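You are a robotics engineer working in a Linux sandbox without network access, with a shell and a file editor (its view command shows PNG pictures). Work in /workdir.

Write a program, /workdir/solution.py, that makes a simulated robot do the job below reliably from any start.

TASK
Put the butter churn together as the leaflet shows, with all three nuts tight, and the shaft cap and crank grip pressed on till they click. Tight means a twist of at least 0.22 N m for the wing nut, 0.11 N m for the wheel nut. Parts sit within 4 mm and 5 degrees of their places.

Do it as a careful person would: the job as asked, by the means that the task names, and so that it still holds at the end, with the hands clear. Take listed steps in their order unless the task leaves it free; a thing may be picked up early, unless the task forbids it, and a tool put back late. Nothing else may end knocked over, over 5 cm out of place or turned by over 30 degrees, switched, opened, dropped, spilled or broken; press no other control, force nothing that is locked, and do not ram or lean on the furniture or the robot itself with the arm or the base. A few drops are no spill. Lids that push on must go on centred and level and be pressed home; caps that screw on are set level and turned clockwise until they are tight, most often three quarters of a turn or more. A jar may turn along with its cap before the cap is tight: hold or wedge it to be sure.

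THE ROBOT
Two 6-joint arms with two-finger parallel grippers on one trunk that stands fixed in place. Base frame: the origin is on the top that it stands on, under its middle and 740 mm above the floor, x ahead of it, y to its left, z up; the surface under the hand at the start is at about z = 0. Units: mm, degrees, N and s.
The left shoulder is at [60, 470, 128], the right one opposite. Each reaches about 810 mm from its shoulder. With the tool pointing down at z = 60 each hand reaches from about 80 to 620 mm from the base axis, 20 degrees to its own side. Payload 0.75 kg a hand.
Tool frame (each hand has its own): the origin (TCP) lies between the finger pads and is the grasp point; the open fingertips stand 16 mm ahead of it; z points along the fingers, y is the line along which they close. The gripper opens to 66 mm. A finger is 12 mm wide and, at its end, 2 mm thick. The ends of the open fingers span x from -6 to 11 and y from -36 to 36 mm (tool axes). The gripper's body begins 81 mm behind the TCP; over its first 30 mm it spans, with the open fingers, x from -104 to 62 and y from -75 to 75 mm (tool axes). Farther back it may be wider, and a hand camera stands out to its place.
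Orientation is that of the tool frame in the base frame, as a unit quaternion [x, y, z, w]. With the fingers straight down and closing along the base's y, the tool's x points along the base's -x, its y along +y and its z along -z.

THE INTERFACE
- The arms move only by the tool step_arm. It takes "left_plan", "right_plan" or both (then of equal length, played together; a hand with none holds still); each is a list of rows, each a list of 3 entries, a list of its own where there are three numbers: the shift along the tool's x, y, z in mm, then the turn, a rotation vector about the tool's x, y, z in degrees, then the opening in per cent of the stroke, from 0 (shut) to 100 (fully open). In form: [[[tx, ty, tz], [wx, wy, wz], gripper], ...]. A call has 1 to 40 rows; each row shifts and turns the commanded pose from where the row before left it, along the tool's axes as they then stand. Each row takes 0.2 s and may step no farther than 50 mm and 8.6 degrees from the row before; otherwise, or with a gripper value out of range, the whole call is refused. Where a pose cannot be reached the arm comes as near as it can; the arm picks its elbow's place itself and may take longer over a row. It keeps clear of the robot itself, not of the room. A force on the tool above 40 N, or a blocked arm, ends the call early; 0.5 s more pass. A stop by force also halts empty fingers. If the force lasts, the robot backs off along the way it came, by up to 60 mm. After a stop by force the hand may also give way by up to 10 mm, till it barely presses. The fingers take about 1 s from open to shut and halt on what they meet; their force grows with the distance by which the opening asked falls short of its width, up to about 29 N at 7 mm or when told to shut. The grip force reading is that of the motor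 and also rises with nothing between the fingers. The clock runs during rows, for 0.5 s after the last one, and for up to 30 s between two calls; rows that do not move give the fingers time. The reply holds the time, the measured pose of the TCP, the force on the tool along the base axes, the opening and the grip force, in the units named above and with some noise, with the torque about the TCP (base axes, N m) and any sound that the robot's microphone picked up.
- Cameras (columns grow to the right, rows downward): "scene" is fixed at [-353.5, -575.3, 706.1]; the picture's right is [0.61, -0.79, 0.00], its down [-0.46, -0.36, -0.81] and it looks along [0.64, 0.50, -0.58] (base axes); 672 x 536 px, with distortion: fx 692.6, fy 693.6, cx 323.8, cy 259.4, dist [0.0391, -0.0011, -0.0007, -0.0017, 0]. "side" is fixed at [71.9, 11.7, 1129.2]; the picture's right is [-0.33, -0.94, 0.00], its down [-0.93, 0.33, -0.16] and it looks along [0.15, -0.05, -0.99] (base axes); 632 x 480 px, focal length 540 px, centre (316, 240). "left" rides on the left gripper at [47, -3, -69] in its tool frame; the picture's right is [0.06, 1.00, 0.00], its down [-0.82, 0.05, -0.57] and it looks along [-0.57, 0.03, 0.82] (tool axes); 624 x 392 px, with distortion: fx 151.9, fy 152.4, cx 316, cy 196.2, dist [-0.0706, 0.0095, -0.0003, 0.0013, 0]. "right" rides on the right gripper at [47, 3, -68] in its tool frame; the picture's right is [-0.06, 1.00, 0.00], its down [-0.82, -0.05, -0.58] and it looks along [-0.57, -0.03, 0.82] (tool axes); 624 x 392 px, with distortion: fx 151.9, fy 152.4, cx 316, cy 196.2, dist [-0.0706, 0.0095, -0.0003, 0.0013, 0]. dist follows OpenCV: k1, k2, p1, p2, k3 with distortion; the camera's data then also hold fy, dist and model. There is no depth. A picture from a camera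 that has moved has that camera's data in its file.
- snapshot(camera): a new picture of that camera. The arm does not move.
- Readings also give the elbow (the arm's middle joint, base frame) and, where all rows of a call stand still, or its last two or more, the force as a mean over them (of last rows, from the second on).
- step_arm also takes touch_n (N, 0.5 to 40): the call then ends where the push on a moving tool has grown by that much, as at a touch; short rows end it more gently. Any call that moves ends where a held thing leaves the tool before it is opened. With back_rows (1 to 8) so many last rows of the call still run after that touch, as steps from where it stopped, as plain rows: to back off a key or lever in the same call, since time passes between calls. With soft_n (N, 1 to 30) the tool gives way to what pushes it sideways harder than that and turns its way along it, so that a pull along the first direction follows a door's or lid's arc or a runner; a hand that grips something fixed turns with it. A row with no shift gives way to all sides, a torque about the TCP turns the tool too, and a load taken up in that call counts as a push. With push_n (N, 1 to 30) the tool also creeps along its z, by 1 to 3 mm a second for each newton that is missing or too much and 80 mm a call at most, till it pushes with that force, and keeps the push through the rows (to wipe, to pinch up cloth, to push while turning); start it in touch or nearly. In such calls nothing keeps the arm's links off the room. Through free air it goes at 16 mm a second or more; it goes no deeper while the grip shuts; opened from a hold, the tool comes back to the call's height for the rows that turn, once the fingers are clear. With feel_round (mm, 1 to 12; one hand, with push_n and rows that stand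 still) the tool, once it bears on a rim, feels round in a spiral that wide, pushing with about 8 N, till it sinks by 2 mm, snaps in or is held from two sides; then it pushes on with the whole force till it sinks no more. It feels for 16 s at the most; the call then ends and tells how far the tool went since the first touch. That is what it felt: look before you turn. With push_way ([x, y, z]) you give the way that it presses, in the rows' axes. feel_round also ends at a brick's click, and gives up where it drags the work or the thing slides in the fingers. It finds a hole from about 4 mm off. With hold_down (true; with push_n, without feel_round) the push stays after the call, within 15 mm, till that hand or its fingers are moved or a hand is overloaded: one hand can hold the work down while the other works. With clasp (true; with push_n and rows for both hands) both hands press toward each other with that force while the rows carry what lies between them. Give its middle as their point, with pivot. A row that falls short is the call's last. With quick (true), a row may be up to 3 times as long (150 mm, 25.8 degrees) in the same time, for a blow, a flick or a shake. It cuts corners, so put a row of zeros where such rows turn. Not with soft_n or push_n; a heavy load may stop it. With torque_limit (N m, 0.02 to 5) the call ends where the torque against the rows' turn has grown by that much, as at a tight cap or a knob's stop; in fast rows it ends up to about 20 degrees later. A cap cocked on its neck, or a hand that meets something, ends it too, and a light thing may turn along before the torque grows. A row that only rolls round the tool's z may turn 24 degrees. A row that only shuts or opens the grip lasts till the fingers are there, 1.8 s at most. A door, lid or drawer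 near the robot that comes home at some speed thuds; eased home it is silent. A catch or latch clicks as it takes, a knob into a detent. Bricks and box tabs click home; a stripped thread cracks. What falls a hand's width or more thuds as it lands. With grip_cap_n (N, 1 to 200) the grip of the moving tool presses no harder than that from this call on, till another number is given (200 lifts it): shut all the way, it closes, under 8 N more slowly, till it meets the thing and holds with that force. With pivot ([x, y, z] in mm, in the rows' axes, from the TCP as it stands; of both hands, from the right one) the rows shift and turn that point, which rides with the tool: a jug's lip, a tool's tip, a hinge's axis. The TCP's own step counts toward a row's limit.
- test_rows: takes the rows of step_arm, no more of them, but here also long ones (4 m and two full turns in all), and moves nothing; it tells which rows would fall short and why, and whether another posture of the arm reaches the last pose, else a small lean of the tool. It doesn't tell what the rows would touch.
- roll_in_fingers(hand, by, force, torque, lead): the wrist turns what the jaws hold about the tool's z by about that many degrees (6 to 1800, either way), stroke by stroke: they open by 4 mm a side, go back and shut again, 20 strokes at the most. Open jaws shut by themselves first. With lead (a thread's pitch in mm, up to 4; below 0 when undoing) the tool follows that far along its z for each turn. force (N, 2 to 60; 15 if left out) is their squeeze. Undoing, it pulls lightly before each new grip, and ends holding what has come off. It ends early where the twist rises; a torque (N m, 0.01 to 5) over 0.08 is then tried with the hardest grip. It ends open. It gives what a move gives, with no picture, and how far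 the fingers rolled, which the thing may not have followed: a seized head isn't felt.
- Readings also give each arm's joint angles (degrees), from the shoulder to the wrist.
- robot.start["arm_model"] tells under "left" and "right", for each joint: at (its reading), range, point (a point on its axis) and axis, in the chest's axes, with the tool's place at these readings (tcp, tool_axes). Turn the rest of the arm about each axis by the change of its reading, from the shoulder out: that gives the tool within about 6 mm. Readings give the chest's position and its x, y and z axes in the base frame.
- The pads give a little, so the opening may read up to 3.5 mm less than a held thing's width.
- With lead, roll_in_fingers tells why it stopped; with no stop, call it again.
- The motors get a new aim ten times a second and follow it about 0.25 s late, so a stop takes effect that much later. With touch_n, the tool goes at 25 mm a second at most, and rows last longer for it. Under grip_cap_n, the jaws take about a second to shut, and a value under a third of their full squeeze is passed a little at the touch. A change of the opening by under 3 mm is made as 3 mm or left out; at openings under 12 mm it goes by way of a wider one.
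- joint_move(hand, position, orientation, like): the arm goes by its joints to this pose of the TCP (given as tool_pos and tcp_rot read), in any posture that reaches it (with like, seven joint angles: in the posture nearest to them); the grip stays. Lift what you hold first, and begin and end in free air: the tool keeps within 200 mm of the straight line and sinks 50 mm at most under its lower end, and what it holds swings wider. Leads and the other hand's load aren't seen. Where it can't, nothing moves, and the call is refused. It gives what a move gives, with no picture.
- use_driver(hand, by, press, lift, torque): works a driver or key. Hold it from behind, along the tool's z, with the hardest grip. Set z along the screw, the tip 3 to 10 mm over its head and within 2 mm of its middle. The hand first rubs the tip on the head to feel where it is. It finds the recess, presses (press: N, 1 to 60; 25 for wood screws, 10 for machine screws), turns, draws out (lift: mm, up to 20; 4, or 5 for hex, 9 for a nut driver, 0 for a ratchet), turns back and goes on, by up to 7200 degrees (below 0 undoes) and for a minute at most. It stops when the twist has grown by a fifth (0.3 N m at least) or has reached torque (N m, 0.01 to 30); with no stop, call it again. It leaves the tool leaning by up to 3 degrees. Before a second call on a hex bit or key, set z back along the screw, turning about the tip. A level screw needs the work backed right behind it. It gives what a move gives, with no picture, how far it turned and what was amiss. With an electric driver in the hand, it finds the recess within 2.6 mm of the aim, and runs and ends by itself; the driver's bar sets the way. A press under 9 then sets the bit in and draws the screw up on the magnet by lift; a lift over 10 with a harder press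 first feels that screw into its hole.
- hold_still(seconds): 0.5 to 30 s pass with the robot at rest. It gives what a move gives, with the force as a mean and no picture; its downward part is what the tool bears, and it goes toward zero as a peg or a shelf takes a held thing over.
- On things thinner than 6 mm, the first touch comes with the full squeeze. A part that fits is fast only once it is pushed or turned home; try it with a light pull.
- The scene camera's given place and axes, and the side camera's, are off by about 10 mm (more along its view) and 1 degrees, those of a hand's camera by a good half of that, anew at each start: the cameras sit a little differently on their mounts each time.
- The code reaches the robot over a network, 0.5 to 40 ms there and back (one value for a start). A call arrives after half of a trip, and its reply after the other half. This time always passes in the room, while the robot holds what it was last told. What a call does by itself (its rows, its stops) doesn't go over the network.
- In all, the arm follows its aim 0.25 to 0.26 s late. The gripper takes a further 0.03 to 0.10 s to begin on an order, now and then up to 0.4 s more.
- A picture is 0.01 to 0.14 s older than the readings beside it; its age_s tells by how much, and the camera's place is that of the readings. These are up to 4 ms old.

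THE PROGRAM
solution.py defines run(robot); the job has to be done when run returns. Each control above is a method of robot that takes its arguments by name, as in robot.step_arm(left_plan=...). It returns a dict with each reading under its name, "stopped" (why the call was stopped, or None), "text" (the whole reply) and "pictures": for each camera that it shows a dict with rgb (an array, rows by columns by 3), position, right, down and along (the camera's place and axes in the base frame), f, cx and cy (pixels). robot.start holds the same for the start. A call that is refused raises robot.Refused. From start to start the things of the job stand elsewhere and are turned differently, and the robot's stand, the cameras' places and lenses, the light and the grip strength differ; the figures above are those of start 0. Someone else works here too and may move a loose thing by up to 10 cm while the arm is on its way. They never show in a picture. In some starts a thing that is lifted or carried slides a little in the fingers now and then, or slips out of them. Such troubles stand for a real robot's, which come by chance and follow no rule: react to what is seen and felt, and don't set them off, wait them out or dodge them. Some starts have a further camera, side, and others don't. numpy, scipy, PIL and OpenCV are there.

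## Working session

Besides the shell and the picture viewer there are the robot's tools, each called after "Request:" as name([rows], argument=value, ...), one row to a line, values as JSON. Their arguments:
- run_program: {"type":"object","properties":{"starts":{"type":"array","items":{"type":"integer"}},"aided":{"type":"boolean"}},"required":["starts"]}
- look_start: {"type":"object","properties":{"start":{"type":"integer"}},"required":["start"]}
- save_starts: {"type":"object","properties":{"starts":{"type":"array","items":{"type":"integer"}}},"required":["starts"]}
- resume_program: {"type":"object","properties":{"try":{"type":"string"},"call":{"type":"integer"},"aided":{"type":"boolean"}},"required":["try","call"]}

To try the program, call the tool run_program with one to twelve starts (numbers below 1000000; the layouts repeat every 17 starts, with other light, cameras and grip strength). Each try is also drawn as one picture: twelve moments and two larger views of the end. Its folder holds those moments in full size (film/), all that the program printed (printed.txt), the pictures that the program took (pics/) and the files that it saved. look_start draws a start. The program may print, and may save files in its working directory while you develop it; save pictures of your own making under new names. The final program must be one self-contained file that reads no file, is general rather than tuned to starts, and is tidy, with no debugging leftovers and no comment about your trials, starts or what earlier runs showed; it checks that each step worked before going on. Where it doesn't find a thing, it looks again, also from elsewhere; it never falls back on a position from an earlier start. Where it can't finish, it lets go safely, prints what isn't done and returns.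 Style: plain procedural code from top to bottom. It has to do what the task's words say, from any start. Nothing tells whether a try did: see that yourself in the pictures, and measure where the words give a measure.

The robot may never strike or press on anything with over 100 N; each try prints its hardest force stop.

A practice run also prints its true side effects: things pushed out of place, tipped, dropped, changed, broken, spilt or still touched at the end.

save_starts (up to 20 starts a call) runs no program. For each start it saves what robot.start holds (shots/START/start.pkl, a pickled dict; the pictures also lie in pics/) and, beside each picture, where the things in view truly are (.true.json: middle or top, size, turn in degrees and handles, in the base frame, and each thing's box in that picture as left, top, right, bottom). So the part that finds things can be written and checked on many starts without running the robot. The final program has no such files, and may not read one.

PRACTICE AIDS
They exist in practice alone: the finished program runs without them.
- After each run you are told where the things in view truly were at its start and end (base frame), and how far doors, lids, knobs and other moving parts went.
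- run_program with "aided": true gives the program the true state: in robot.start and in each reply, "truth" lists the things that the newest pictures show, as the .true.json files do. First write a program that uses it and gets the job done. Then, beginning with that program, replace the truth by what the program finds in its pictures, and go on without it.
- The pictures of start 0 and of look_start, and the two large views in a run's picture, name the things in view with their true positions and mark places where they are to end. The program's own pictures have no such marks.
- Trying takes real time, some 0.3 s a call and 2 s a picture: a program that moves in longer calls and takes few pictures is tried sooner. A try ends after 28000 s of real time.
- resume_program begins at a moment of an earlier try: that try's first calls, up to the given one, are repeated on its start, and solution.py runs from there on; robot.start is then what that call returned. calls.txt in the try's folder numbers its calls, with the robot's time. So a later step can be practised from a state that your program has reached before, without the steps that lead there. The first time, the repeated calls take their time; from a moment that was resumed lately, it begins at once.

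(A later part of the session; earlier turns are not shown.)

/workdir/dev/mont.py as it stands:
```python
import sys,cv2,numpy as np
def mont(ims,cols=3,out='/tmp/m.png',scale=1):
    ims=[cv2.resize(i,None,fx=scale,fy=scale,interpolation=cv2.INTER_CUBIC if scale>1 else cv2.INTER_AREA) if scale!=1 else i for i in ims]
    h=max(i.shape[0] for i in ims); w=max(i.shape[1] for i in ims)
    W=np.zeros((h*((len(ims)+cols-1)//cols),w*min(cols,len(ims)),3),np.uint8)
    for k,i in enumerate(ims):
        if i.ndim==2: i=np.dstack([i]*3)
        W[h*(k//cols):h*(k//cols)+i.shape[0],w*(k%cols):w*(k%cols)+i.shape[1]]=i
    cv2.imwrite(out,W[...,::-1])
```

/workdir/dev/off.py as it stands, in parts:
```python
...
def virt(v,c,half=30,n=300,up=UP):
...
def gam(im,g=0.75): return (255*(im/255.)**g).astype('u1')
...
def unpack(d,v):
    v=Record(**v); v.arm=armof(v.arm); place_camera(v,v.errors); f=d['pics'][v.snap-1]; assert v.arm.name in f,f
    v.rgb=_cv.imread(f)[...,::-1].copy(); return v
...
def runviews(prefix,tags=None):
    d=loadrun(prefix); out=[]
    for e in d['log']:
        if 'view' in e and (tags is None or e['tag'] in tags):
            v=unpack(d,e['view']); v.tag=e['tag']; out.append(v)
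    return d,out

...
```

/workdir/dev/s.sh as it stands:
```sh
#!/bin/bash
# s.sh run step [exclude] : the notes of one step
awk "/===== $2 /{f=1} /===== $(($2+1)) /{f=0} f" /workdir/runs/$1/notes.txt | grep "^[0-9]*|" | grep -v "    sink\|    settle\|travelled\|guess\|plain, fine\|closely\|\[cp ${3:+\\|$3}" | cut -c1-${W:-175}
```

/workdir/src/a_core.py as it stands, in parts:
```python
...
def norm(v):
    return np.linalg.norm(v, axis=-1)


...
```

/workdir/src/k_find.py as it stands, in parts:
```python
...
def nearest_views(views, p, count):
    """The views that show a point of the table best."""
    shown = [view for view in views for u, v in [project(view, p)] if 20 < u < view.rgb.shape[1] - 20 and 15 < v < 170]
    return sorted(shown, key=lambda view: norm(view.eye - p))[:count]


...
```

Request:
run_program(starts=[82,83,84,86,87,88,89,90,91,92,93,94], aided=true)

```text
start 82: the program ran to its end; ended at 3344 s after 1832 calls; force stops 1, the hardest at 40 N; side effects: none; picture: runs/049_start82/film.png
truly, at the start (base frame, mm): churn base middle [388.0, -123.0, 74.0], turned 77.0 degrees; churn jar middle [184.0, 31.0, 56.0], turned 101.0 degrees; churn shaft middle [450.0, 180.0, 83.0], turned -90.0 degrees; churn paddle middle [451.0, 314.0, 15.0], turned -127.0 degrees; churn paddle middle [406.0, 477.0, 15.0], turned -60.0 degrees; seal ring middle [289.0, 324.0, 7.0], turned -88.0 degrees; churn lid middle [170.0, -141.0, 28.0], turned 87.0 degrees; small pinion middle [404.0, -283.0, 8.0], turned -175.0 degrees; spacer bush middle [551.0, -458.0, 6.0], turned 71.0 degrees; crank wheel middle [267.0, -316.0, 14.0], turned 139.0 degrees; cork stopper middle [523.0, -143.0, 13.0], turned -77.0 degrees; wing nut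 middle [603.0, -294.0, 8.0], turned 164.0 degrees; wing nut middle [521.0, -238.0, 8.0], turned -126.0 degrees; shaft cap middle [376.0, 160.0, 8.0], turned -24.0 degrees; wheel nut middle [378.0, -363.0, 11.0], turned -147.0 degrees; crank grip middle [238.0, 145.0, 10.0], turned 58.0 degrees
truly, at the end (base frame, mm): churn base middle [285.0, 101.0, 74.0], turned 114.0 degrees; churn jar middle [286.0, 101.0, 66.0], turned 111.0 degrees; churn paddle middle [285.0, 101.0, 92.0], turned 171.0 degrees; churn paddle middle [285.0, 102.0, 62.0], turned -99.0 degrees; seal ring middle [286.0, 101.0, 118.0], turned -104.0 degrees; churn lid middle [288.0, 102.0, 152.0], turned -66.0 degrees; small pinion middle [284.0, 101.0, 159.0], turned -1.0 degrees; crank wheel middle [331.0, 122.0, 165.0], turned -66.0 degrees; cork stopper middle [254.0, 87.0, 140.0], turned -56.0 degrees; wing nut middle [256.0, 167.0, 149.0], turned 18.0 degrees; wing nut middle [315.0, 35.0, 149.0], turned -88.0 degrees; shaft cap middle [284.0, 101.0, 175.0], turned -77.0 degrees; wheel nut middle [331.0, 122.0, 183.0], turned 124.0 degrees; crank grip middle [343.0, 96.0, 188.0], turned -99.0 degrees
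Trying again: the wing nut has slipped out of the fingers
Trying again: the fingers have not got hold of the wing nut
Trying again: the fingers have not got hold of the wing nut
Trying again: the wheel has slipped out of the fingers
DONE clock 3344 cpu 207 real 2375

start 83: the program ran to its end; ended at 496 s after 234 calls; force stops 0; side effects: none; picture: runs/049_start83/film.png
truly, at the start (base frame, mm): churn base middle [221.0, 96.0, 74.0], turned -166.0 degrees; churn jar middle [137.0, 269.0, 56.0], turned -97.0 degrees; churn shaft middle [400.0, 230.0, 83.0], turned -90.0 degrees; churn paddle middle [544.0, 347.0, 15.0], turned -6.0 degrees; churn paddle middle [445.0, 492.0, 15.0], turned 159.0 degrees; seal ring middle [283.0, 311.0, 7.0], turned -161.0 degrees; churn lid middle [331.0, -163.0, 28.0], turned -3.0 degrees; small pinion middle [376.0, -54.0, 8.0], turned -73.0 degrees; spacer bush middle [444.0, -55.0, 6.0], turned 55.0 degrees; crank wheel middle [363.0, -345.0, 14.0], turned -15.0 degrees; cork stopper middle [444.0, 107.0, 13.0], turned -171.0 degrees; wing nut middle [539.0, -238.0, 8.0], turned -147.0 degrees; wing nut middle [390.0, 15.0, 8.0], turned -23.0 degrees; shaft cap middle [431.0, 295.0, 8.0], turned 100.0 degrees; wheel nut middle [500.0, -388.0, 11.0], turned -70.0 degrees; crank grip middle [138.0, -236.0, 10.0], turned 47.0 degrees
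truly, at the end (base frame, mm): churn base middle [221.0, 96.0, 74.0], turned -166.0 degrees; churn jar middle [223.0, 95.0, 66.0], turned -82.0 degrees; churn shaft middle [228.0, 94.0, 78.0], turned -159.0 degrees; churn paddle middle [544.0, 347.0, 15.0], turned -6.0 degrees; churn paddle middle [445.0, 492.0, 15.0], turned 159.0 degrees; seal ring middle [283.0, 311.0, 7.0], turned -161.0 degrees; churn lid middle [331.0, -163.0, 28.0], turned -3.0 degrees; small pinion middle [376.0, -54.0, 8.0], turned -73.0 degrees; spacer bush middle [444.0, -55.0, 6.0], turned 55.0 degrees; crank wheel middle [363.0, -345.0, 14.0], turned -15.0 degrees; cork stopper middle [444.0, 107.0, 13.0], turned -171.0 degrees; wing nut middle [539.0, -238.0, 8.0], turned -147.0 degrees; wing nut middle [390.0, 15.0, 8.0], turned -23.0 degrees; shaft cap middle [431.0, 295.0, 8.0], turned 100.0 degrees; wheel nut middle [500.0, -388.0, 11.0], turned -70.0 degrees; crank grip middle [138.0, -236.0, 10.0], turned 47.0 degrees
Trying again: the shaft does not sit in its place
Trying again: the shaft is not in its holder
FAILED 3 the shaft Missing('the shaft is not in its holder')

start 84: the program ran to its end; ended at 2866 s after 1556 calls; force stops 0; side effects: none; picture: runs/049_start84/film.png
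truly, at the start (base frame, mm): churn base middle [360.0, -46.0, 74.0], turned -101.0 degrees; churn jar middle [157.0, 115.0, 56.0], turned -47.0 degrees; churn shaft middle [400.0, 130.0, 83.0], turned -90.0 degrees; churn paddle middle [484.0, 260.0, 15.0], turned -160.0 degrees; churn paddle middle [634.0, 282.0, 15.0], turned -117.0 degrees; seal ring middle [343.0, 438.0, 7.0], turned -66.0 degrees; churn lid middle [295.0, -262.0, 28.0], turned -92.0 degrees; small pinion middle [410.0, -204.0, 8.0], turned -165.0 degrees; spacer bush middle [451.0, -260.0, 6.0], turned 79.0 degrees; crank wheel middle [353.0, -432.0, 14.0], turned -113.0 degrees; cork stopper middle [149.0, -183.0, 13.0], turned 67.0 degrees; wing nut middle [554.0, -367.0, 8.0], turned 130.0 degrees; wing nut middle [403.0, -563.0, 8.0], turned 107.0 degrees; shaft cap middle [257.0, 216.0, 8.0], turned -51.0 degrees; wheel nut middle [145.0, -281.0, 11.0], turned -155.0 degrees; crank grip middle [205.0, -78.0, 10.0], turned -80.0 degrees
truly, at the end (base frame, mm): churn base middle [320.0, -116.0, 74.0], turned -120.0 degrees; churn jar middle [321.0, -116.0, 66.0], turned -11.0 degrees; churn shaft middle [320.0, -116.0, 96.0], turned -114.0 degrees; churn paddle middle [320.0, -115.0, 92.0], turned 156.0 degrees; churn paddle middle [320.0, -116.0, 62.0], turned 156.0 degrees; seal ring middle [320.0, -116.0, 118.0], turned 46.0 degrees; churn lid middle [322.0, -117.0, 152.0], turned -120.0 degrees; small pinion middle [319.0, -115.0, 159.0], turned -23.0 degrees; spacer bush middle [363.0, -141.0, 145.0], turned 74.0 degrees; crank wheel middle [364.0, -141.0, 165.0], turned -118.0 degrees; cork stopper middle [291.0, -99.0, 140.0], turned -45.0 degrees; wing nut middle [283.0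, -178.0, 149.0], turned 155.0 degrees; wing nut middle [356.0, -54.0, 149.0], turned 120.0 degrees; shaft cap middle [320.0, -115.0, 175.0], turned 80.0 degrees; wheel nut middle [363.0, -141.0, 183.0], turned -14.0 degrees; crank grip middle [350.0, -166.0, 188.0], turned 159.0 degrees
Trying again: the wing nut has slipped out of the fingers
Trying again: the wheel nut does not sit in its place
Trying again: the wheel nut has slipped out of the fingers
DONE clock 2866 cpu 169 real 2067

start 86: the program ran to its end; ended at 2900 s after 1583 calls; force stops 2, the hardest at 44 N; side effects: none; picture: runs/049_start86/film.png
truly, at the start (base frame, mm): churn base middle [322.0, 83.0, 74.0], turned -91.0 degrees; churn jar middle [165.0, 25.0, 56.0], turned 11.0 degrees; churn shaft middle [400.0, 230.0, 83.0], turned -90.0 degrees; churn paddle middle [415.0, 349.0, 15.0], turned -83.0 degrees; churn paddle middle [120.0, 182.0, 15.0], turned 112.0 degrees; seal ring middle [330.0, 479.0, 7.0], turned -18.0 degrees; churn lid middle [215.0, -184.0, 28.0], turned -122.0 degrees; small pinion middle [454.0, 59.0, 8.0], turned 6.0 degrees; spacer bush middle [322.0, -406.0, 6.0], turned -164.0 degrees; crank wheel middle [392.0, -262.0, 14.0], turned -150.0 degrees; cork stopper middle [319.0, 228.0, 13.0], turned 66.0 degrees; wing nut middle [408.0, -129.0, 8.0], turned 61.0 degrees; wing nut middle [503.0, -363.0, 8.0], turned -71.0 degrees; shaft cap middle [437.0, 121.0, 8.0], turned 0.0 degrees; wheel nut middle [490.0, -255.0, 11.0], turned 15.0 degrees; crank grip middle [419.0, -55.0, 10.0], turned 168.0 degrees
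truly, at the end (base frame, mm): churn base middle [316.0, 98.0, 74.0], turned -87.0 degrees; churn jar middle [316.0, 97.0, 66.0], turned 9.0 degrees; churn shaft middle [316.0, 97.0, 96.0], turned -98.0 degrees; churn paddle middle [317.0, 97.0, 62.0], turned -98.0 degrees; churn paddle middle [317.0, 98.0, 92.0], turned 172.0 degrees; seal ring middle [316.0, 97.0, 118.0], turned -64.0 degrees; churn lid middle [320.0, 97.0, 152.0], turned -87.0 degrees; small pinion middle [316.0, 98.0, 159.0], turned -176.0 degrees; spacer bush middle [367.0, 100.0, 145.0], turned -48.0 degrees; crank wheel middle [367.0, 100.0, 165.0], turned -95.0 degrees; cork stopper middle [283.0, 95.0, 140.0], turned 38.0 degrees; wing nut middle [320.0, 26.0, 149.0], turned 101.0 degrees; wing nut middle [312.0, 170.0, 149.0], turned 25.0 degrees; shaft cap middle [316.0, 98.0, 175.0], turned 23.0 degrees; wheel nut middle [367.0, 100.0, 183.0], turned -104.0 degrees; crank grip middle [365.0, 71.0, 188.0], turned -30.0 degrees
Trying again: the grip has not clicked
Trying again: the grip has not clicked
DONE clock 2900 cpu 125 real 2065

start 87: the program ran to its end; ended at 2528 s after 1385 calls; force stops 0; side effects: none; picture: runs/049_start87/film.png
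truly, at the start (base frame, mm): churn base middle [225.0, -70.0, 74.0], turned -167.0 degrees; churn jar middle [-70.0, -180.0, 56.0], turned -62.0 degrees; churn shaft middle [120.0, 92.0, 83.0], turned -45.0 degrees; churn paddle middle [91.0, 231.0, 15.0], turned 51.0 degrees; churn paddle middle [-38.0, 279.0, 15.0], turned -92.0 degrees; seal ring middle [-180.0, 126.0, 7.0], turned 6.0 degrees; churn lid middle [438.0, -435.0, 28.0], turned 15.0 degrees; small pinion middle [36.0, -258.0, 8.0], turned 24.0 degrees; spacer bush middle [394.0, -252.0, 6.0], turned 136.0 degrees; crank wheel middle [631.0, -143.0, 14.0], turned -21.0 degrees; cork stopper middle [112.0, -263.0, 13.0], turned -159.0 degrees; wing nut middle [272.0, -287.0, 8.0], turned 47.0 degrees; wing nut middle [108.0, -193.0, 8.0], turned 141.0 degrees; shaft cap middle [285.0, -336.0, 8.0], turned 115.0 degrees; wheel nut middle [368.0, -131.0, 11.0], turned -123.0 degrees; crank grip middle [320.0, -213.0, 10.0], turned -151.0 degrees
truly, at the end (base frame, mm): churn base middle [227.0, -77.0, 74.0], turned -169.0 degrees; churn jar middle [228.0, -76.0, 66.0], turned 163.0 degrees; churn shaft middle [227.0, -77.0, 96.0], turned -67.0 degrees; churn paddle middle [227.0, -77.0, 92.0], turned -158.0 degrees; churn paddle middle [228.0, -77.0, 62.0], turned 112.0 degrees; seal ring middle [228.0, -76.0, 118.0], turned 108.0 degrees; churn lid middle [228.0, -81.0, 152.0], turned -169.0 degrees; small pinion middle [227.0, -77.0, 159.0], turned 31.0 degrees; spacer bush middle [236.0, -128.0, 145.0], turned 162.0 degrees; crank wheel middle [236.0, -128.0, 165.0], turned 2.0 degrees; cork stopper middle [220.0, -46.0, 140.0], turned -132.0 degrees; wing nut middle [297.0, -63.0, 149.0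], turned -34.0 degrees; wing nut middle [156.0, -91.0, 149.0], turned -130.0 degrees; shaft cap middle [227.0, -78.0, 175.0], turned 139.0 degrees; wheel nut middle [237.0, -128.0, 183.0], turned 103.0 degrees; crank grip middle [265.0, -127.0, 188.0], turned -48.0 degrees
Trying again: the wing nut has slid in the fingers
Trying again: the jar is not where it was
DONE clock 2528 cpu 133 real 1871

start 88: the program ran to its end; ended at 3053 s after 1664 calls; force stops 2, the hardest at 42 N; side effects: none; picture: runs/049_start88/film.png
truly, at the start (base frame, mm): churn base middle [345.0, 8.0, 74.0], turned 163.0 degrees; churn jar middle [234.0, 219.0, 56.0], turned 54.0 degrees; churn shaft middle [450.0, 180.0, 83.0], turned -90.0 degrees; churn paddle middle [385.0, 270.0, 15.0], turned -170.0 degrees; churn paddle middle [687.0, 360.0, 15.0], turned -118.0 degrees; seal ring middle [446.0, 506.0, 7.0], turned -11.0 degrees; churn lid middle [359.0, -189.0, 28.0], turned -87.0 degrees; small pinion middle [395.0, -498.0, 8.0], turned 93.0 degrees; spacer bush middle [610.0, -447.0, 6.0], turned 155.0 degrees; crank wheel middle [183.0, -215.0, 14.0], turned -62.0 degrees; cork stopper middle [314.0, -309.0, 13.0], turned 13.0 degrees; wing nut middle [292.0, -364.0, 8.0], turned 102.0 degrees; wing nut middle [638.0, -345.0, 8.0], turned 174.0 degrees; shaft cap middle [494.0, 277.0, 8.0], turned -179.0 degrees; wheel nut middle [448.0, -333.0, 11.0], turned 69.0 degrees; crank grip middle [145.0, -26.0, 10.0], turned -14.0 degrees
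truly, at the end (base frame, mm): churn base middle [281.0, 85.0, 74.0], turned 137.0 degrees; churn jar middle [281.0, 85.0, 66.0], turned 69.0 degrees; churn shaft middle [281.0, 86.0, 96.0], turned -88.0 degrees; churn paddle middle [282.0, 86.0, 92.0], turned -179.0 degrees; churn paddle middle [282.0, 86.0, 62.0], turned 91.0 degrees; seal ring middle [281.0, 85.0, 118.0], turned -88.0 degrees; churn lid middle [284.0, 88.0, 152.0], turned -43.0 degrees; small pinion middle [281.0, 86.0, 159.0], turned 104.0 degrees; spacer bush middle [316.0, 124.0, 145.0], turned -85.0 degrees; crank wheel middle [317.0, 124.0, 165.0], turned -68.0 degrees; cork stopper middle [260.0, 61.0, 140.0], turned 30.0 degrees; wing nut middle [334.0, 36.0, 149.0], turned 82.0 degrees; wing nut middle [229.0, 135.0, 149.0], turned 8.0 degrees; shaft cap middle [281.0, 86.0, 175.0], turned 162.0 degrees; wheel nut middle [316.0, 123.0, 183.0], turned 24.0 degrees; crank grip middle [327.0, 97.0, 188.0], turned -63.0 degrees
Trying again: the lid is not where it was
Trying again: the wing nut has slid in the fingers
Trying again: the grip has not clicked
DONE clock 3053 cpu 164 real 2310

start 89: the program ran to its end; ended at 2835 s after 1494 calls; force stops 0; side effects: none; picture: runs/049_start89/film.png
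truly, at the start (base frame, mm): churn base middle [274.0, 61.0, 74.0], turned -74.0 degrees; churn jar middle [274.0, 255.0, 56.0], turned 67.0 degrees; churn shaft middle [400.0, 230.0, 83.0], turned -90.0 degrees; churn paddle middle [462.0, 351.0, 15.0], turned -98.0 degrees; churn paddle middle [526.0, 541.0, 15.0], turned -152.0 degrees; seal ring middle [289.0, 564.0, 7.0], turned -7.0 degrees; churn lid middle [181.0, -174.0, 28.0], turned -86.0 degrees; small pinion middle [378.0, -280.0, 8.0], turned 135.0 degrees; spacer bush middle [380.0, -159.0, 6.0], turned 61.0 degrees; crank wheel middle [271.0, -357.0, 14.0], turned 99.0 degrees; cork stopper middle [71.0, 157.0, 13.0], turned -52.0 degrees; wing nut middle [127.0, 53.0, 8.0], turned 42.0 degrees; wing nut middle [450.0, -125.0, 8.0], turned 84.0 degrees; shaft cap middle [317.0, 473.0, 8.0], turned 149.0 degrees; wheel nut middle [425.0, 42.0, 11.0], turned -177.0 degrees; crank grip middle [470.0, 237.0, 10.0], turned 132.0 degrees
truly, at the end (base frame, mm): churn base middle [248.0, 76.0, 74.0], turned -77.0 degrees; churn jar middle [247.0, 75.0, 66.0], turned 54.0 degrees; churn shaft middle [247.0, 76.0, 96.0], turned -107.0 degrees; churn paddle middle [247.0, 76.0, 62.0], turned -106.0 degrees; churn paddle middle [247.0, 76.0, 92.0], turned 166.0 degrees; seal ring middle [247.0, 74.0, 118.0], turned -94.0 degrees; churn lid middle [251.0, 77.0, 152.0], turned -77.0 degrees; small pinion middle [247.0, 76.0, 159.0], turned 169.0 degrees; spacer bush middle [297.0, 88.0, 145.0], turned 121.0 degrees; crank wheel middle [297.0, 88.0, 165.0], turned -77.0 degrees; cork stopper middle [215.0, 68.0, 140.0], turned 54.0 degrees; wing nut middle [232.0, 146.0, 149.0], turned -169.0 degrees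; wing nut middle [263.0, 6.0, 149.0], turned 83.0 degrees; shaft cap middle [247.0, 76.0, 175.0], turned 76.0 degrees; wheel nut middle [297.0, 87.0, 183.0], turned -21.0 degrees; crank grip middle [304.0, 59.0, 188.0], turned -26.0 degrees
Trying again: the wing nut has slid in the fingers
DONE clock 2835 cpu 167 real 2022

start 90: the program ran to its end; ended at 2625 s after 1343 calls; force stops 0; side effects: none; picture: runs/049_start90/film.png
truly, at the start (base frame, mm): churn base middle [290.0, 0.0, 74.0], turned -81.0 degrees; churn jar middle [99.0, 176.0, 56.0], turned -91.0 degrees; churn shaft middle [350.0, 180.0, 83.0], turned -90.0 degrees; churn paddle middle [301.0, 447.0, 15.0], turned 84.0 degrees; churn paddle middle [544.0, 332.0, 15.0], turned -63.0 degrees; seal ring middle [329.0, 290.0, 7.0], turned 174.0 degrees; churn lid middle [35.0, -188.0, 28.0], turned -101.0 degrees; small pinion middle [312.0, -444.0, 8.0], turned 159.0 degrees; spacer bush middle [377.0, -438.0, 6.0], turned -175.0 degrees; crank wheel middle [308.0, -291.0, 14.0], turned 164.0 degrees; cork stopper middle [418.0, -37.0, 13.0], turned -137.0 degrees; wing nut middle [369.0, -204.0, 8.0], turned -96.0 degrees; wing nut middle [175.0, -162.0, 8.0], turned -156.0 degrees; shaft cap middle [115.0, -50.0, 8.0], turned 108.0 degrees; wheel nut middle [416.0, -173.0, 11.0], turned -54.0 degrees; crank grip middle [175.0, -74.0, 10.0], turned -76.0 degrees
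truly, at the end (base frame, mm): churn base middle [260.0, 81.0, 74.0], turned -70.0 degrees; churn jar middle [260.0, 80.0, 66.0], turned -74.0 degrees; churn shaft middle [260.0, 80.0, 96.0], turned -109.0 degrees; churn paddle middle [260.0, 80.0, 92.0], turned -20.0 degrees; churn paddle middle [260.0, 80.0, 62.0], turned 161.0 degrees; seal ring middle [259.0, 79.0, 118.0], turned 146.0 degrees; churn lid middle [263.0, 82.0, 152.0], turned -70.0 degrees; small pinion middle [259.0, 80.0, 159.0], turned -21.0 degrees; spacer bush middle [307.0, 97.0, 145.0], turned 75.0 degrees; crank wheel middle [308.0, 97.0, 164.0], turned 107.0 degrees; cork stopper middle [228.0, 69.0, 140.0], turned -151.0 degrees; wing nut middle [235.0, 149.0, 149.0], turned -167.0 degrees; wing nut middle [284.0, 13.0, 149.0], turned -89.0 degrees; shaft cap middle [259.0, 80.0, 175.0], turned 139.0 degrees; wheel nut middle [308.0, 98.0, 183.0], turned 163.0 degrees; crank grip middle [299.0, 125.0, 188.0], turned -24.0 degrees
DONE clock 2625 cpu 109 real 1886

start 91: the program ran to its end; ended at 2758 s after 1494 calls; force stops 3, the hardest at 46 N; side effects: none; picture: runs/049_start91/film.png
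truly, at the start (base frame, mm): churn base middle [280.0, 46.0, 74.0], turned -102.0 degrees; churn jar middle [217.0, 312.0, 56.0], turned -160.0 degrees; churn shaft middle [400.0, 230.0, 83.0], turned -90.0 degrees; churn paddle middle [524.0, 362.0, 15.0], turned 2.0 degrees; churn paddle middle [378.0, 546.0, 15.0], turned -142.0 degrees; seal ring middle [231.0, 497.0, 7.0], turned -160.0 degrees; churn lid middle [304.0, -165.0, 28.0], turned -90.0 degrees; small pinion middle [157.0, -138.0, 8.0], turned -92.0 degrees; spacer bush middle [421.0, -328.0, 6.0], turned -63.0 degrees; crank wheel middle [94.0, -300.0, 14.0], turned 32.0 degrees; cork stopper middle [143.0, 186.0, 13.0], turned 117.0 degrees; wing nut middle [97.0, 69.0, 8.0], turned -164.0 degrees; wing nut middle [340.0, -335.0, 8.0], turned 39.0 degrees; shaft cap middle [444.0, 123.0, 8.0], turned 149.0 degrees; wheel nut middle [547.0, -219.0, 11.0], turned 82.0 degrees; crank grip middle [425.0, -1.0, 10.0], turned -159.0 degrees
truly, at the end (base frame, mm): churn base middle [275.0, 70.0, 74.0], turned -94.0 degrees; churn jar middle [274.0, 68.0, 66.0], turned 155.0 degrees; churn shaft middle [274.0, 70.0, 96.0], turned -79.0 degrees; churn paddle middle [274.0, 69.0, 62.0], turned -85.0 degrees; churn paddle middle [274.0, 70.0, 92.0], turned -175.0 degrees; seal ring middle [273.0, 68.0, 118.0], turned 51.0 degrees; churn lid middle [277.0, 70.0, 152.0], turned -94.0 degrees; small pinion middle [273.0, 71.0, 159.0], turned 23.0 degrees; spacer bush middle [324.0, 67.0, 145.0], turned -1.0 degrees; crank wheel middle [324.0, 67.0, 164.0], turned -98.0 degrees; cork stopper middle [240.0, 72.0, 140.0], turned -153.0 degrees; wing nut middle [279.0, 141.0, 149.0], turned -167.0 degrees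; wing nut middle [270.0, -2.0, 149.0], turned 96.0 degrees; shaft cap middle [273.0, 71.0, 175.0], turned -166.0 degrees; wheel nut middle [325.0, 67.0, 183.0], turned 71.0 degrees; crank grip middle [321.0, 39.0, 188.0], turned 154.0 degrees
Trying again: the wheel does not sit in its place
Trying again: the grip has not clicked
Trying again: the grip has not clicked
DONE clock 2758 cpu 119 real 2115

start 92: the program ran to its end; ended at 3180 s after 1847 calls; force stops 2, the hardest at 40 N; side effects: none; picture: runs/049_start92/film.png
truly, at the start (base frame, mm): churn base middle [425.0, 88.0, 74.0], turned 85.0 degrees; churn jar middle [230.0, 272.0, 56.0], turned 76.0 degrees; churn shaft middle [450.0, 230.0, 83.0], turned -90.0 degrees; churn paddle middle [541.0, 270.0, 15.0], turned -12.0 degrees; churn paddle middle [484.0, 417.0, 15.0], turned 143.0 degrees; seal ring middle [312.0, 461.0, 7.0], turned -87.0 degrees; churn lid middle [353.0, -148.0, 28.0], turned -86.0 degrees; small pinion middle [241.0, -258.0, 8.0], turned -143.0 degrees; spacer bush middle [395.0, -311.0, 6.0], turned 108.0 degrees; crank wheel middle [288.0, -359.0, 14.0], turned -169.0 degrees; cork stopper middle [285.0, 22.0, 13.0], turned -16.0 degrees; wing nut middle [502.0, -81.0, 8.0], turned -168.0 degrees; wing nut middle [463.0, -203.0, 8.0], turned 175.0 degrees; shaft cap middle [306.0, 100.0, 8.0], turned -34.0 degrees; wheel nut middle [542.0, -311.0, 11.0], turned 43.0 degrees; crank grip middle [152.0, -25.0, 10.0], turned -67.0 degrees
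truly, at the end (base frame, mm): churn base middle [341.0, 123.0, 74.0], turned 110.0 degrees; churn jar middle [342.0, 123.0, 66.0], turned 63.0 degrees; churn shaft middle [341.0, 124.0, 96.0], turned -84.0 degrees; churn paddle middle [341.0, 123.0, 62.0], turned -88.0 degrees; churn paddle middle [341.0, 124.0, 92.0], turned 93.0 degrees; seal ring middle [341.0, 122.0, 118.0], turned -129.0 degrees; churn lid middle [344.0, 125.0, 152.0], turned -70.0 degrees; small pinion middle [340.0, 124.0, 159.0], turned 18.0 degrees; crank wheel middle [388.0, 142.0, 165.0], turned -54.0 degrees; cork stopper middle [310.0, 112.0, 140.0], turned 64.0 degrees; wing nut middle [366.0, 56.0, 149.0], turned -84.0 degrees; wing nut middle [316.0, 191.0, 149.0], turned 12.0 degrees; shaft cap middle [340.0, 125.0, 175.0], turned 14.0 degrees; wheel nut middle [389.0, 141.0, 183.0], turned -84.0 degrees; crank grip middle [405.0, 118.0, 188.0], turned 36.0 degrees
Trying again: the wing nut has slid in the fingers
Trying again: the wing nut has slid in the fingers
Trying again: the grip has not clicked
DONE clock 3180 cpu 185 real 2305

start 93: the program ran to its end; ended at 2785 s after 1530 calls; force stops 0; side effects: none; picture: runs/049_start93/film.png
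truly, at the start (base frame, mm): churn base middle [320.0, -46.0, 74.0], turned -89.0 degrees; churn jar middle [303.0, 142.0, 56.0], turned -174.0 degrees; churn shaft middle [400.0, 130.0, 83.0], turned -90.0 degrees; churn paddle middle [289.0, 365.0, 15.0], turned 125.0 degrees; churn paddle middle [440.0, 322.0, 15.0], turned 149.0 degrees; seal ring middle [120.0, 146.0, 7.0], turned -3.0 degrees; churn lid middle [100.0, -265.0, 28.0], turned -176.0 degrees; small pinion middle [414.0, -403.0, 8.0], turned -137.0 degrees; spacer bush middle [458.0, -268.0, 6.0], turned -93.0 degrees; crank wheel middle [300.0, -217.0, 14.0], turned -113.0 degrees; cork stopper middle [393.0, -201.0, 13.0], turned -33.0 degrees; wing nut middle [91.0, -32.0, 8.0], turned -45.0 degrees; wing nut middle [443.0, 57.0, 8.0], turned -83.0 degrees; shaft cap middle [152.0, -35.0, 8.0], turned 137.0 degrees; wheel nut middle [407.0, -519.0, 11.0], turned 162.0 degrees; crank grip middle [191.0, -116.0, 10.0], turned 2.0 degrees
truly, at the end (base frame, mm): churn base middle [269.0, 80.0, 74.0], turned -71.0 degrees; churn jar middle [268.0, 80.0, 66.0], turned 173.0 degrees; churn paddle middle [268.0, 81.0, 92.0], turned 81.0 degrees; churn paddle middle [269.0, 81.0, 62.0], turned 79.0 degrees; seal ring middle [268.0, 80.0, 118.0], turned 9.0 degrees; churn lid middle [272.0, 82.0, 152.0], turned -71.0 degrees; small pinion middle [268.0, 81.0, 159.0], turned 71.0 degrees; crank wheel middle [317.0, 98.0, 164.0], turned 67.0 degrees; cork stopper middle [237.0, 71.0, 140.0], turned -48.0 degrees; wing nut middle [245.0, 148.0, 149.0], turned 178.0 degrees; wing nut middle [293.0, 12.0, 149.0], turned -86.0 degrees; shaft cap middle [268.0, 81.0, 175.0], turned 166.0 degrees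; wheel nut middle [317.0, 98.0, 183.0], turned 174.0 degrees; crank grip middle [328.0, 125.0, 188.0], turned -34.0 degrees; poaching cup middle [340.0, 785.0, 24.0], turned -10.0 degrees
Trying again: the wheel nut is not where it was
DONE clock 2785 cpu 130 real 2044

start 94: the program ran to its end; ended at 4206 s after 2191 calls; force stops 0; side effects: none; picture: runs/049_start94/film.png
truly, at the start (base frame, mm): churn base middle [330.0, 13.0, 74.0], turned -93.0 degrees; churn jar middle [329.0, 239.0, 56.0], turned -6.0 degrees; churn shaft middle [450.0, 180.0, 83.0], turned -90.0 degrees; churn paddle middle [545.0, 288.0, 15.0], turned -66.0 degrees; churn paddle middle [499.0, 448.0, 15.0], turned 19.0 degrees; seal ring middle [338.0, 422.0, 7.0], turned 133.0 degrees; churn lid middle [302.0, -211.0, 28.0], turned -90.0 degrees; small pinion middle [418.0, -346.0, 8.0], turned 45.0 degrees; spacer bush middle [430.0, -228.0, 6.0], turned 157.0 degrees; crank wheel middle [609.0, -457.0, 14.0], turned 40.0 degrees; cork stopper middle [221.0, 174.0, 13.0], turned 16.0 degrees; wing nut middle [448.0, -28.0, 8.0], turned 122.0 degrees; wing nut middle [511.0, -425.0, 8.0], turned 8.0 degrees; shaft cap middle [200.0, 292.0, 8.0], turned -69.0 degrees; wheel nut middle [594.0, -308.0, 11.0], turned -77.0 degrees; crank grip middle [130.0, -68.0, 10.0], turned 177.0 degrees
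truly, at the end (base frame, mm): churn base middle [291.0, 94.0, 74.0], turned -76.0 degrees; churn jar middle [292.0, 95.0, 66.0], turned -21.0 degrees; churn shaft middle [292.0, 95.0, 96.0], turned -126.0 degrees; churn paddle middle [292.0, 95.0, 62.0], turned -126.0 degrees; churn paddle middle [292.0, 95.0, 92.0], turned -36.0 degrees; seal ring middle [293.0, 94.0, 118.0], turned 87.0 degrees; churn lid middle [295.0, 96.0, 152.0], turned -76.0 degrees; small pinion middle [291.0, 95.0, 159.0], turned 150.0 degrees; spacer bush middle [340.0, 107.0, 145.0], turned -99.0 degrees; crank wheel middle [341.0, 107.0, 165.0], turned 79.0 degrees; cork stopper middle [259.0, 87.0, 140.0], turned 93.0 degrees; wing nut middle [309.0, 24.0, 149.0], turned -98.0 degrees; wing nut middle [274.0, 164.0, 149.0], turned 19.0 degrees; shaft cap middle [291.0, 95.0, 175.0], turned -84.0 degrees; wheel nut middle [222.0, -55.0, 11.0], turned 50.0 degrees; crank grip middle [130.0, -68.0, 10.0], turned 177.0 degrees
Trying again: the wheel nut cannot be made out
Trying again: the wing nut has slid in the fingers
Trying again: the wing nut has slid in the fingers
Trying again: the wing nut has slid in the fingers
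Trying again: the wheel nut cannot be made out
Trying again: the wheel nut cannot be taken
Trying again: the wheel nut cannot be made out
Trying again: the wheel nut cannot be made out
Trying again: the wheel nut cannot be made out
Trying again: the wheel nut cannot be taken
Trying again: the wheel nut cannot be made out
Trying again: the wheel nut cannot be taken
Trying again: the wheel nut cannot be taken
Trying again: the wheel nut cannot be taken
Trying again: the wheel nut cannot be taken
FAILED 16 the wheel nut Trouble('the wheel nut cannot be made out')
```

```bash
cd /workdir; W=170 dev/s.sh 049_start83 3 | head -40; echo; grep -n "wheel nut\|=====" runs/049_start94/notes.txt | grep -v "=====.*\(paddle\|seal\|jar\|shaft\|cork\|cap\|spacer\|pinion\)" | cut -c1-150 | grep -v "^[0-9]*: \|np.str\|\[('base" | head -50
```

```text
159|57 ===== 3 the shaft clock 332 cpu 39
163|59 examine shaft 2 [404.02 226.59   4.  ] 0.49 <at(400,230) z4.0 y-90.0 t0>
166|60 hover shaft left 0 0.52
176|61 at grasp [ 0.35 -1.69 -0.04] 0.51
177|61 shut 6.5 7
178|62 hold shaft [-0.55  1.7  -0.11] [-0.41  0.    0.47] 0.48
180|63 in place shaft 0.24 111 <rel(-205,-87) z29.0 y-89.0 t1>
180|63   near, far 62.15 79.9 0.39 0.51 0.48
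180|63   near, far 62.15 88.81 0.39 0.53 0.48
180|63   near, far 88.81 98.77 0.53 0.53 0.48
180|63   near, far 88.81 99.02 0.53 0.5 0.48
180|63 hold shaft [-8.97 -0.13 13.74] [-0.03 -5.09  0.18] 0.53
184|64 in place shaft 0.21 42 <rel(-20,-4) z62.0 y-119.0 t3>
184|64   near, far 66.73 85.81 0.39 0.49 0.48
184|64   near, far 66.73 87.65 0.39 0.48 0.48
184|64   near, far 87.65 97.22 0.48 0.51 0.48
184|64   near, far 87.65 82.1 0.48 0.4 0.48
184|64 hold shaft [-10.74   0.68  11.59] [-0.14 -3.88  2.39] 0.48
190|65 in place shaft 0.40 47 <rel(23,1) z77.0 y-132.0 t7>
190|65   near, far 65.19 83.4 0.34 0.43 0.48
190|65   near, far 65.19 36.48 0.34 0.51 0.48
190|65   near, far 65.19 72.06 0.34 0.34 0.48
190|65   near, far 65.19 68.57 0.34 0.31 0.48
190|65 hold shaft [1.79 0.61 0.25] [-0.19  0.64 -0.17] 0.34
196|65 gauge [ 0.21 -0.09  0.  ] miss [-0.4  -0.27 -0.83] <rel(23,1) z77.0 y-132.0 t7>
200|65 entered [ -1.    -1.22 -14.81] [ 1.1 -0.8  1.7]
203|65 down [-0.9  -1.34 -3.1 ] [1.  0.  4.3]
213|68 churn base 3 [0.3 0.6 0. ] -0.07 0.40
213|68 seated? shaft home [ 0.87  1.44 -0.08] 0.02 high [ 0.35 -2.2   5.5 ] 0.13 tilt 8.7 <rel(-15,14) z18.0 y-145.0 t36>
213|68 TROUBLE the shaft does not sit in its place
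219|71 churn base 3 [ 0.34 -0.58  0.  ] -0.09 0.42
223|73 examine shaft 2 [402.17 228.12   4.  ] 0.01 <rel(-6,4) z11.0 y-159.0 t41>
223|73 TROUBLE the shaft is not in its holder
229|76 churn base 3 [-0.07  0.02  0.  ] 0.03 0.45
234|78 examine shaft 2 [402.36 226.2    4.  ] 0.03 <rel(-6,4) z11.0 y-159.0 t41>
234|78 TROUBLE the shaft is not in its holder
234|78 Traceback (most recent call last):

1:0|0 ===== 0 finding the parts clock 0 cpu 0
42:88|38 guess wheel nut [445.77 326.28   0.  ] 0.66 0.06 3
43:88|38 guess wheel nut [475.61 295.35   0.  ] 0.58 0.06 3
44:88|38 guess wheel nut [ 630.37 -358.75    0.  ] 0.56 0.08 6
45:88|38 guess wheel nut [380.85 336.94   0.  ] 0.52 0.09 3
46:88|38 guess wheel nut [811.52 -25.31   0.  ] 0.49 0.10 3
47:88|38 guess wheel nut [525.45 119.6    0.  ] 0.47 0.25 5
48:88|38 guess wheel nut [445.89 156.04   0.  ] 0.46 0.23 6
49:88|38 guess wheel nut [770.41 128.57   0.  ] 0.45 0.10 5
51:92|40 examine wheel nut 2 [525.12 115.7    0.  ] [0. 0. 1.] -0.13 0.20 <at(594,-308) z0.0 y-77.0 t0>
52:106|46 guess wheel nut [351.84 147.15   0.  ] 0.76 0.08 1
53:106|46 guess wheel nut [797.35 -84.59   0.  ] 0.60 0.10 2
54:106|46 guess wheel nut [274.69 218.66   0.  ] 0.59 0.14 2
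55:106|46 guess wheel nut [647.  168.8   0. ] 0.54 0.09 2
56:106|46 guess wheel nut [763.33 -36.53   0.  ] 0.49 0.21 1
57:106|46 guess wheel nut [735.39 103.85   0.  ] 0.49 0.18 2
58:106|46 guess wheel nut [461.98 146.79   0.  ] 0.49 0.12 2
59:106|46 guess wheel nut [527.73  21.54   0.  ] 0.48 0.26 3
61:111|48 examine wheel nut 2 [531.18  17.68   0.  ] [0. 0. 1.] 0.11 0.18 <at(594,-308) z0.0 y-77.0 t0>
62:174|78 guess wheel nut [202.07 289.14   0.  ] 0.76 0.20 4
63:174|78 guess wheel nut [  0.99 -75.32   0.  ] 0.65 0.08 6
64:174|78 guess wheel nut [457.62 224.68   0.  ] 0.65 0.06 3
65:174|78 guess wheel nut [ 592.49 -308.83    0.  ] 0.58 0.42 3
66:174|78 guess wheel nut [522.44 137.33   0.  ] 0.54 0.30 3
67:174|78 guess wheel nut [ 730.6  -371.18    0.  ] 0.53 0.10 3
68:174|78 guess wheel nut [600.65 245.85   0.  ] 0.51 0.06 2
69:174|78 guess wheel nut [ 446.64 -262.55    0.  ] 0.50 0.04 3
80:179|80 examine wheel nut 2 [ 588.76 -313.34    0.  ] [0. 0. 1.] -14.61 0.11 <at(523,-355) z-9.0 y-91.0 t72>
81:179|80 TROUBLE the wheel nut cannot be made out
124:266|118 guess wheel nut [783.37 -41.31   0.  ] 0.60 0.11 3
125:266|118 guess wheel nut [ 520.73 -362.88    0.  ] 0.59 0.21 6
126:266|118 guess wheel nut [ 518.18 -354.39    0.  ] 0.59 0.20 6
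127:266|118 guess wheel nut [ 615.87 -321.57    0.  ] 0.58 0.05 6
128:266|118 guess wheel nut [ 556.89 -282.81    0.  ] 0.54 0.10 5
129:266|118 guess wheel nut [446.22 325.94   0.  ] 0.54 0.06 3
130:266|118 guess wheel nut [380.14 335.77   0.  ] 0.53 0.10 2
131:266|118 guess wheel nut [ 599.66 -306.44    0.  ] 0.51 0.06 5
133:270|120 examine wheel nut 2 [ 520.23 -358.37    0.  ] [0. 0. 1.] -2.02 0.24 <at(523,-355) z-9.0 y-91.0 t72>
134:335|150 guess wheel nut [201.33 289.45   0.  ] 0.72 0.22 4
135:335|150 guess wheel nut [457.71 223.66   0.  ] 0.66 0.06 4
136:335|150 guess wheel nut [ 11.18 -77.14   0.  ] 0.63 0.07 6
137:335|150 guess wheel nut [594.56 244.13   0.  ] 0.63 0.05 2
138:335|150 guess wheel nut [ 444.89 -263.88    0.  ] 0.58 0.04 3
139:335|150 guess wheel nut [ 730.5  -371.04    0.  ] 0.58 0.12 3
140:335|150 guess wheel nut [ 519.85 -363.48    0.  ] 0.55 0.30 3
141:335|150 guess wheel nut [-42.48 377.38   0.  ] 0.50 0.17 3
152:339|152 examine wheel nut 2 [ 520.29 -363.5     0.  ] [0. 0. 1.] -11.83 0.28 <at(523,-355) z-9.0 y-91.0 t72>
153:403|182 guess wheel nut [201.43 288.74   0.  ] 0.70 0.20 4
154:403|182 guess wheel nut [457.87 224.36   0.  ] 0.65 0.06 3
155:403|182 guess wheel nut [592.25 242.41   0.  ] 0.63 0.05 2
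```

```bash
cd /workdir; sed -n 69,82p runs/049_start94/notes.txt | cut -c1-200; sed -n 172,182p runs/049_start94/calls.txt | cut -c1-220; cat > dev/t75.py <<'E'
exec(open('/workdir/dev/off.py').read())
d,V=runviews('049_start94',['find'])
F=[(k,e) for k,e in enumerate(d['fits']) if e['name'].startswith('wheel nut') and e['call']==179]
ims=[]
for k,e in F[:1]:
    for v in e['views']:
        w=unpack(d,v); print(w.p,w.eye,w.axes[:,2]); ims.append(w.rgb[...,::-1])
c=np.array([594,-308,10.])
row=[gam(virt(v,c,35,208)[0])[...,::-1] for v in nearest_views(V[:32],c,3)+nearest_views(V[38:70],c,3)]
cv2.imwrite('/tmp/m.png',np.vstack([np.hstack(ims),np.hstack(row)]))
print([np.round(norm(v.eye-c)) for v in nearest_views(V[:32],c,6)])
E
python3 dev/t75.py
```

```text
174|78 guess wheel nut [ 446.64 -262.55    0.  ] 0.50 0.04 3
174|78 guess spacer [ 429.7  -227.95    0.  ] 0.77 0.67 5
174|78 guess cap [462.51 241.79   0.  ] 0.69 0.00 3
174|78 guess cap [ 387.13 -312.4     0.  ] 0.68 0.06 3
174|78 guess cap [ 740.23 -356.27    0.  ] 0.66 0.06 3
174|78 guess cap [531.4  -15.41   0.  ] 0.65 0.10 6
174|78 guess cap [524.3  140.71   0.  ] 0.59 0.27 3
174|78 guess cap [201.03 293.02   0.  ] 0.58 0.53 5
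174|78 guess cap [ 534.82 -264.27    0.  ] 0.57 0.21 2
174|78 guess cap [533.35 -98.19   0.  ] 0.57 0.12 5
179|80 closely [0.11] 0.11
179|80 examine wheel nut 2 [ 588.76 -313.34    0.  ] [0. 0. 1.] -14.61 0.11 <at(523,-355) z-9.0 y-91.0 t72>
179|80 TROUBLE the wheel nut cannot be made out
201|88 leaflet 331 133 5 511.75 -46.61
172 365.9 s snapshot
173 368.0 s step_arm
174 368.1 s snapshot
175 379.2 s step_arm
176 379.2 s snapshot
177 381.6 s step_arm
178 382.3 s joint_move
179 382.4 s snapshot
180 384.7 s step_arm
181 388.3 s step_arm
182 389.2 s step_arm
[ 554.52 -326.32   40.16] [ 525.77 -285.03  109.99] [ 0.33  0.1  -0.94]
[ 592.56 -370.23   50.08] [ 562.08 -341.2   125.16] [ 0.61  0.19 -0.77]
[np.float64(289.0), np.float64(331.0), np.float64(409.0), np.float64(515.0), np.float64(532.0)]
```

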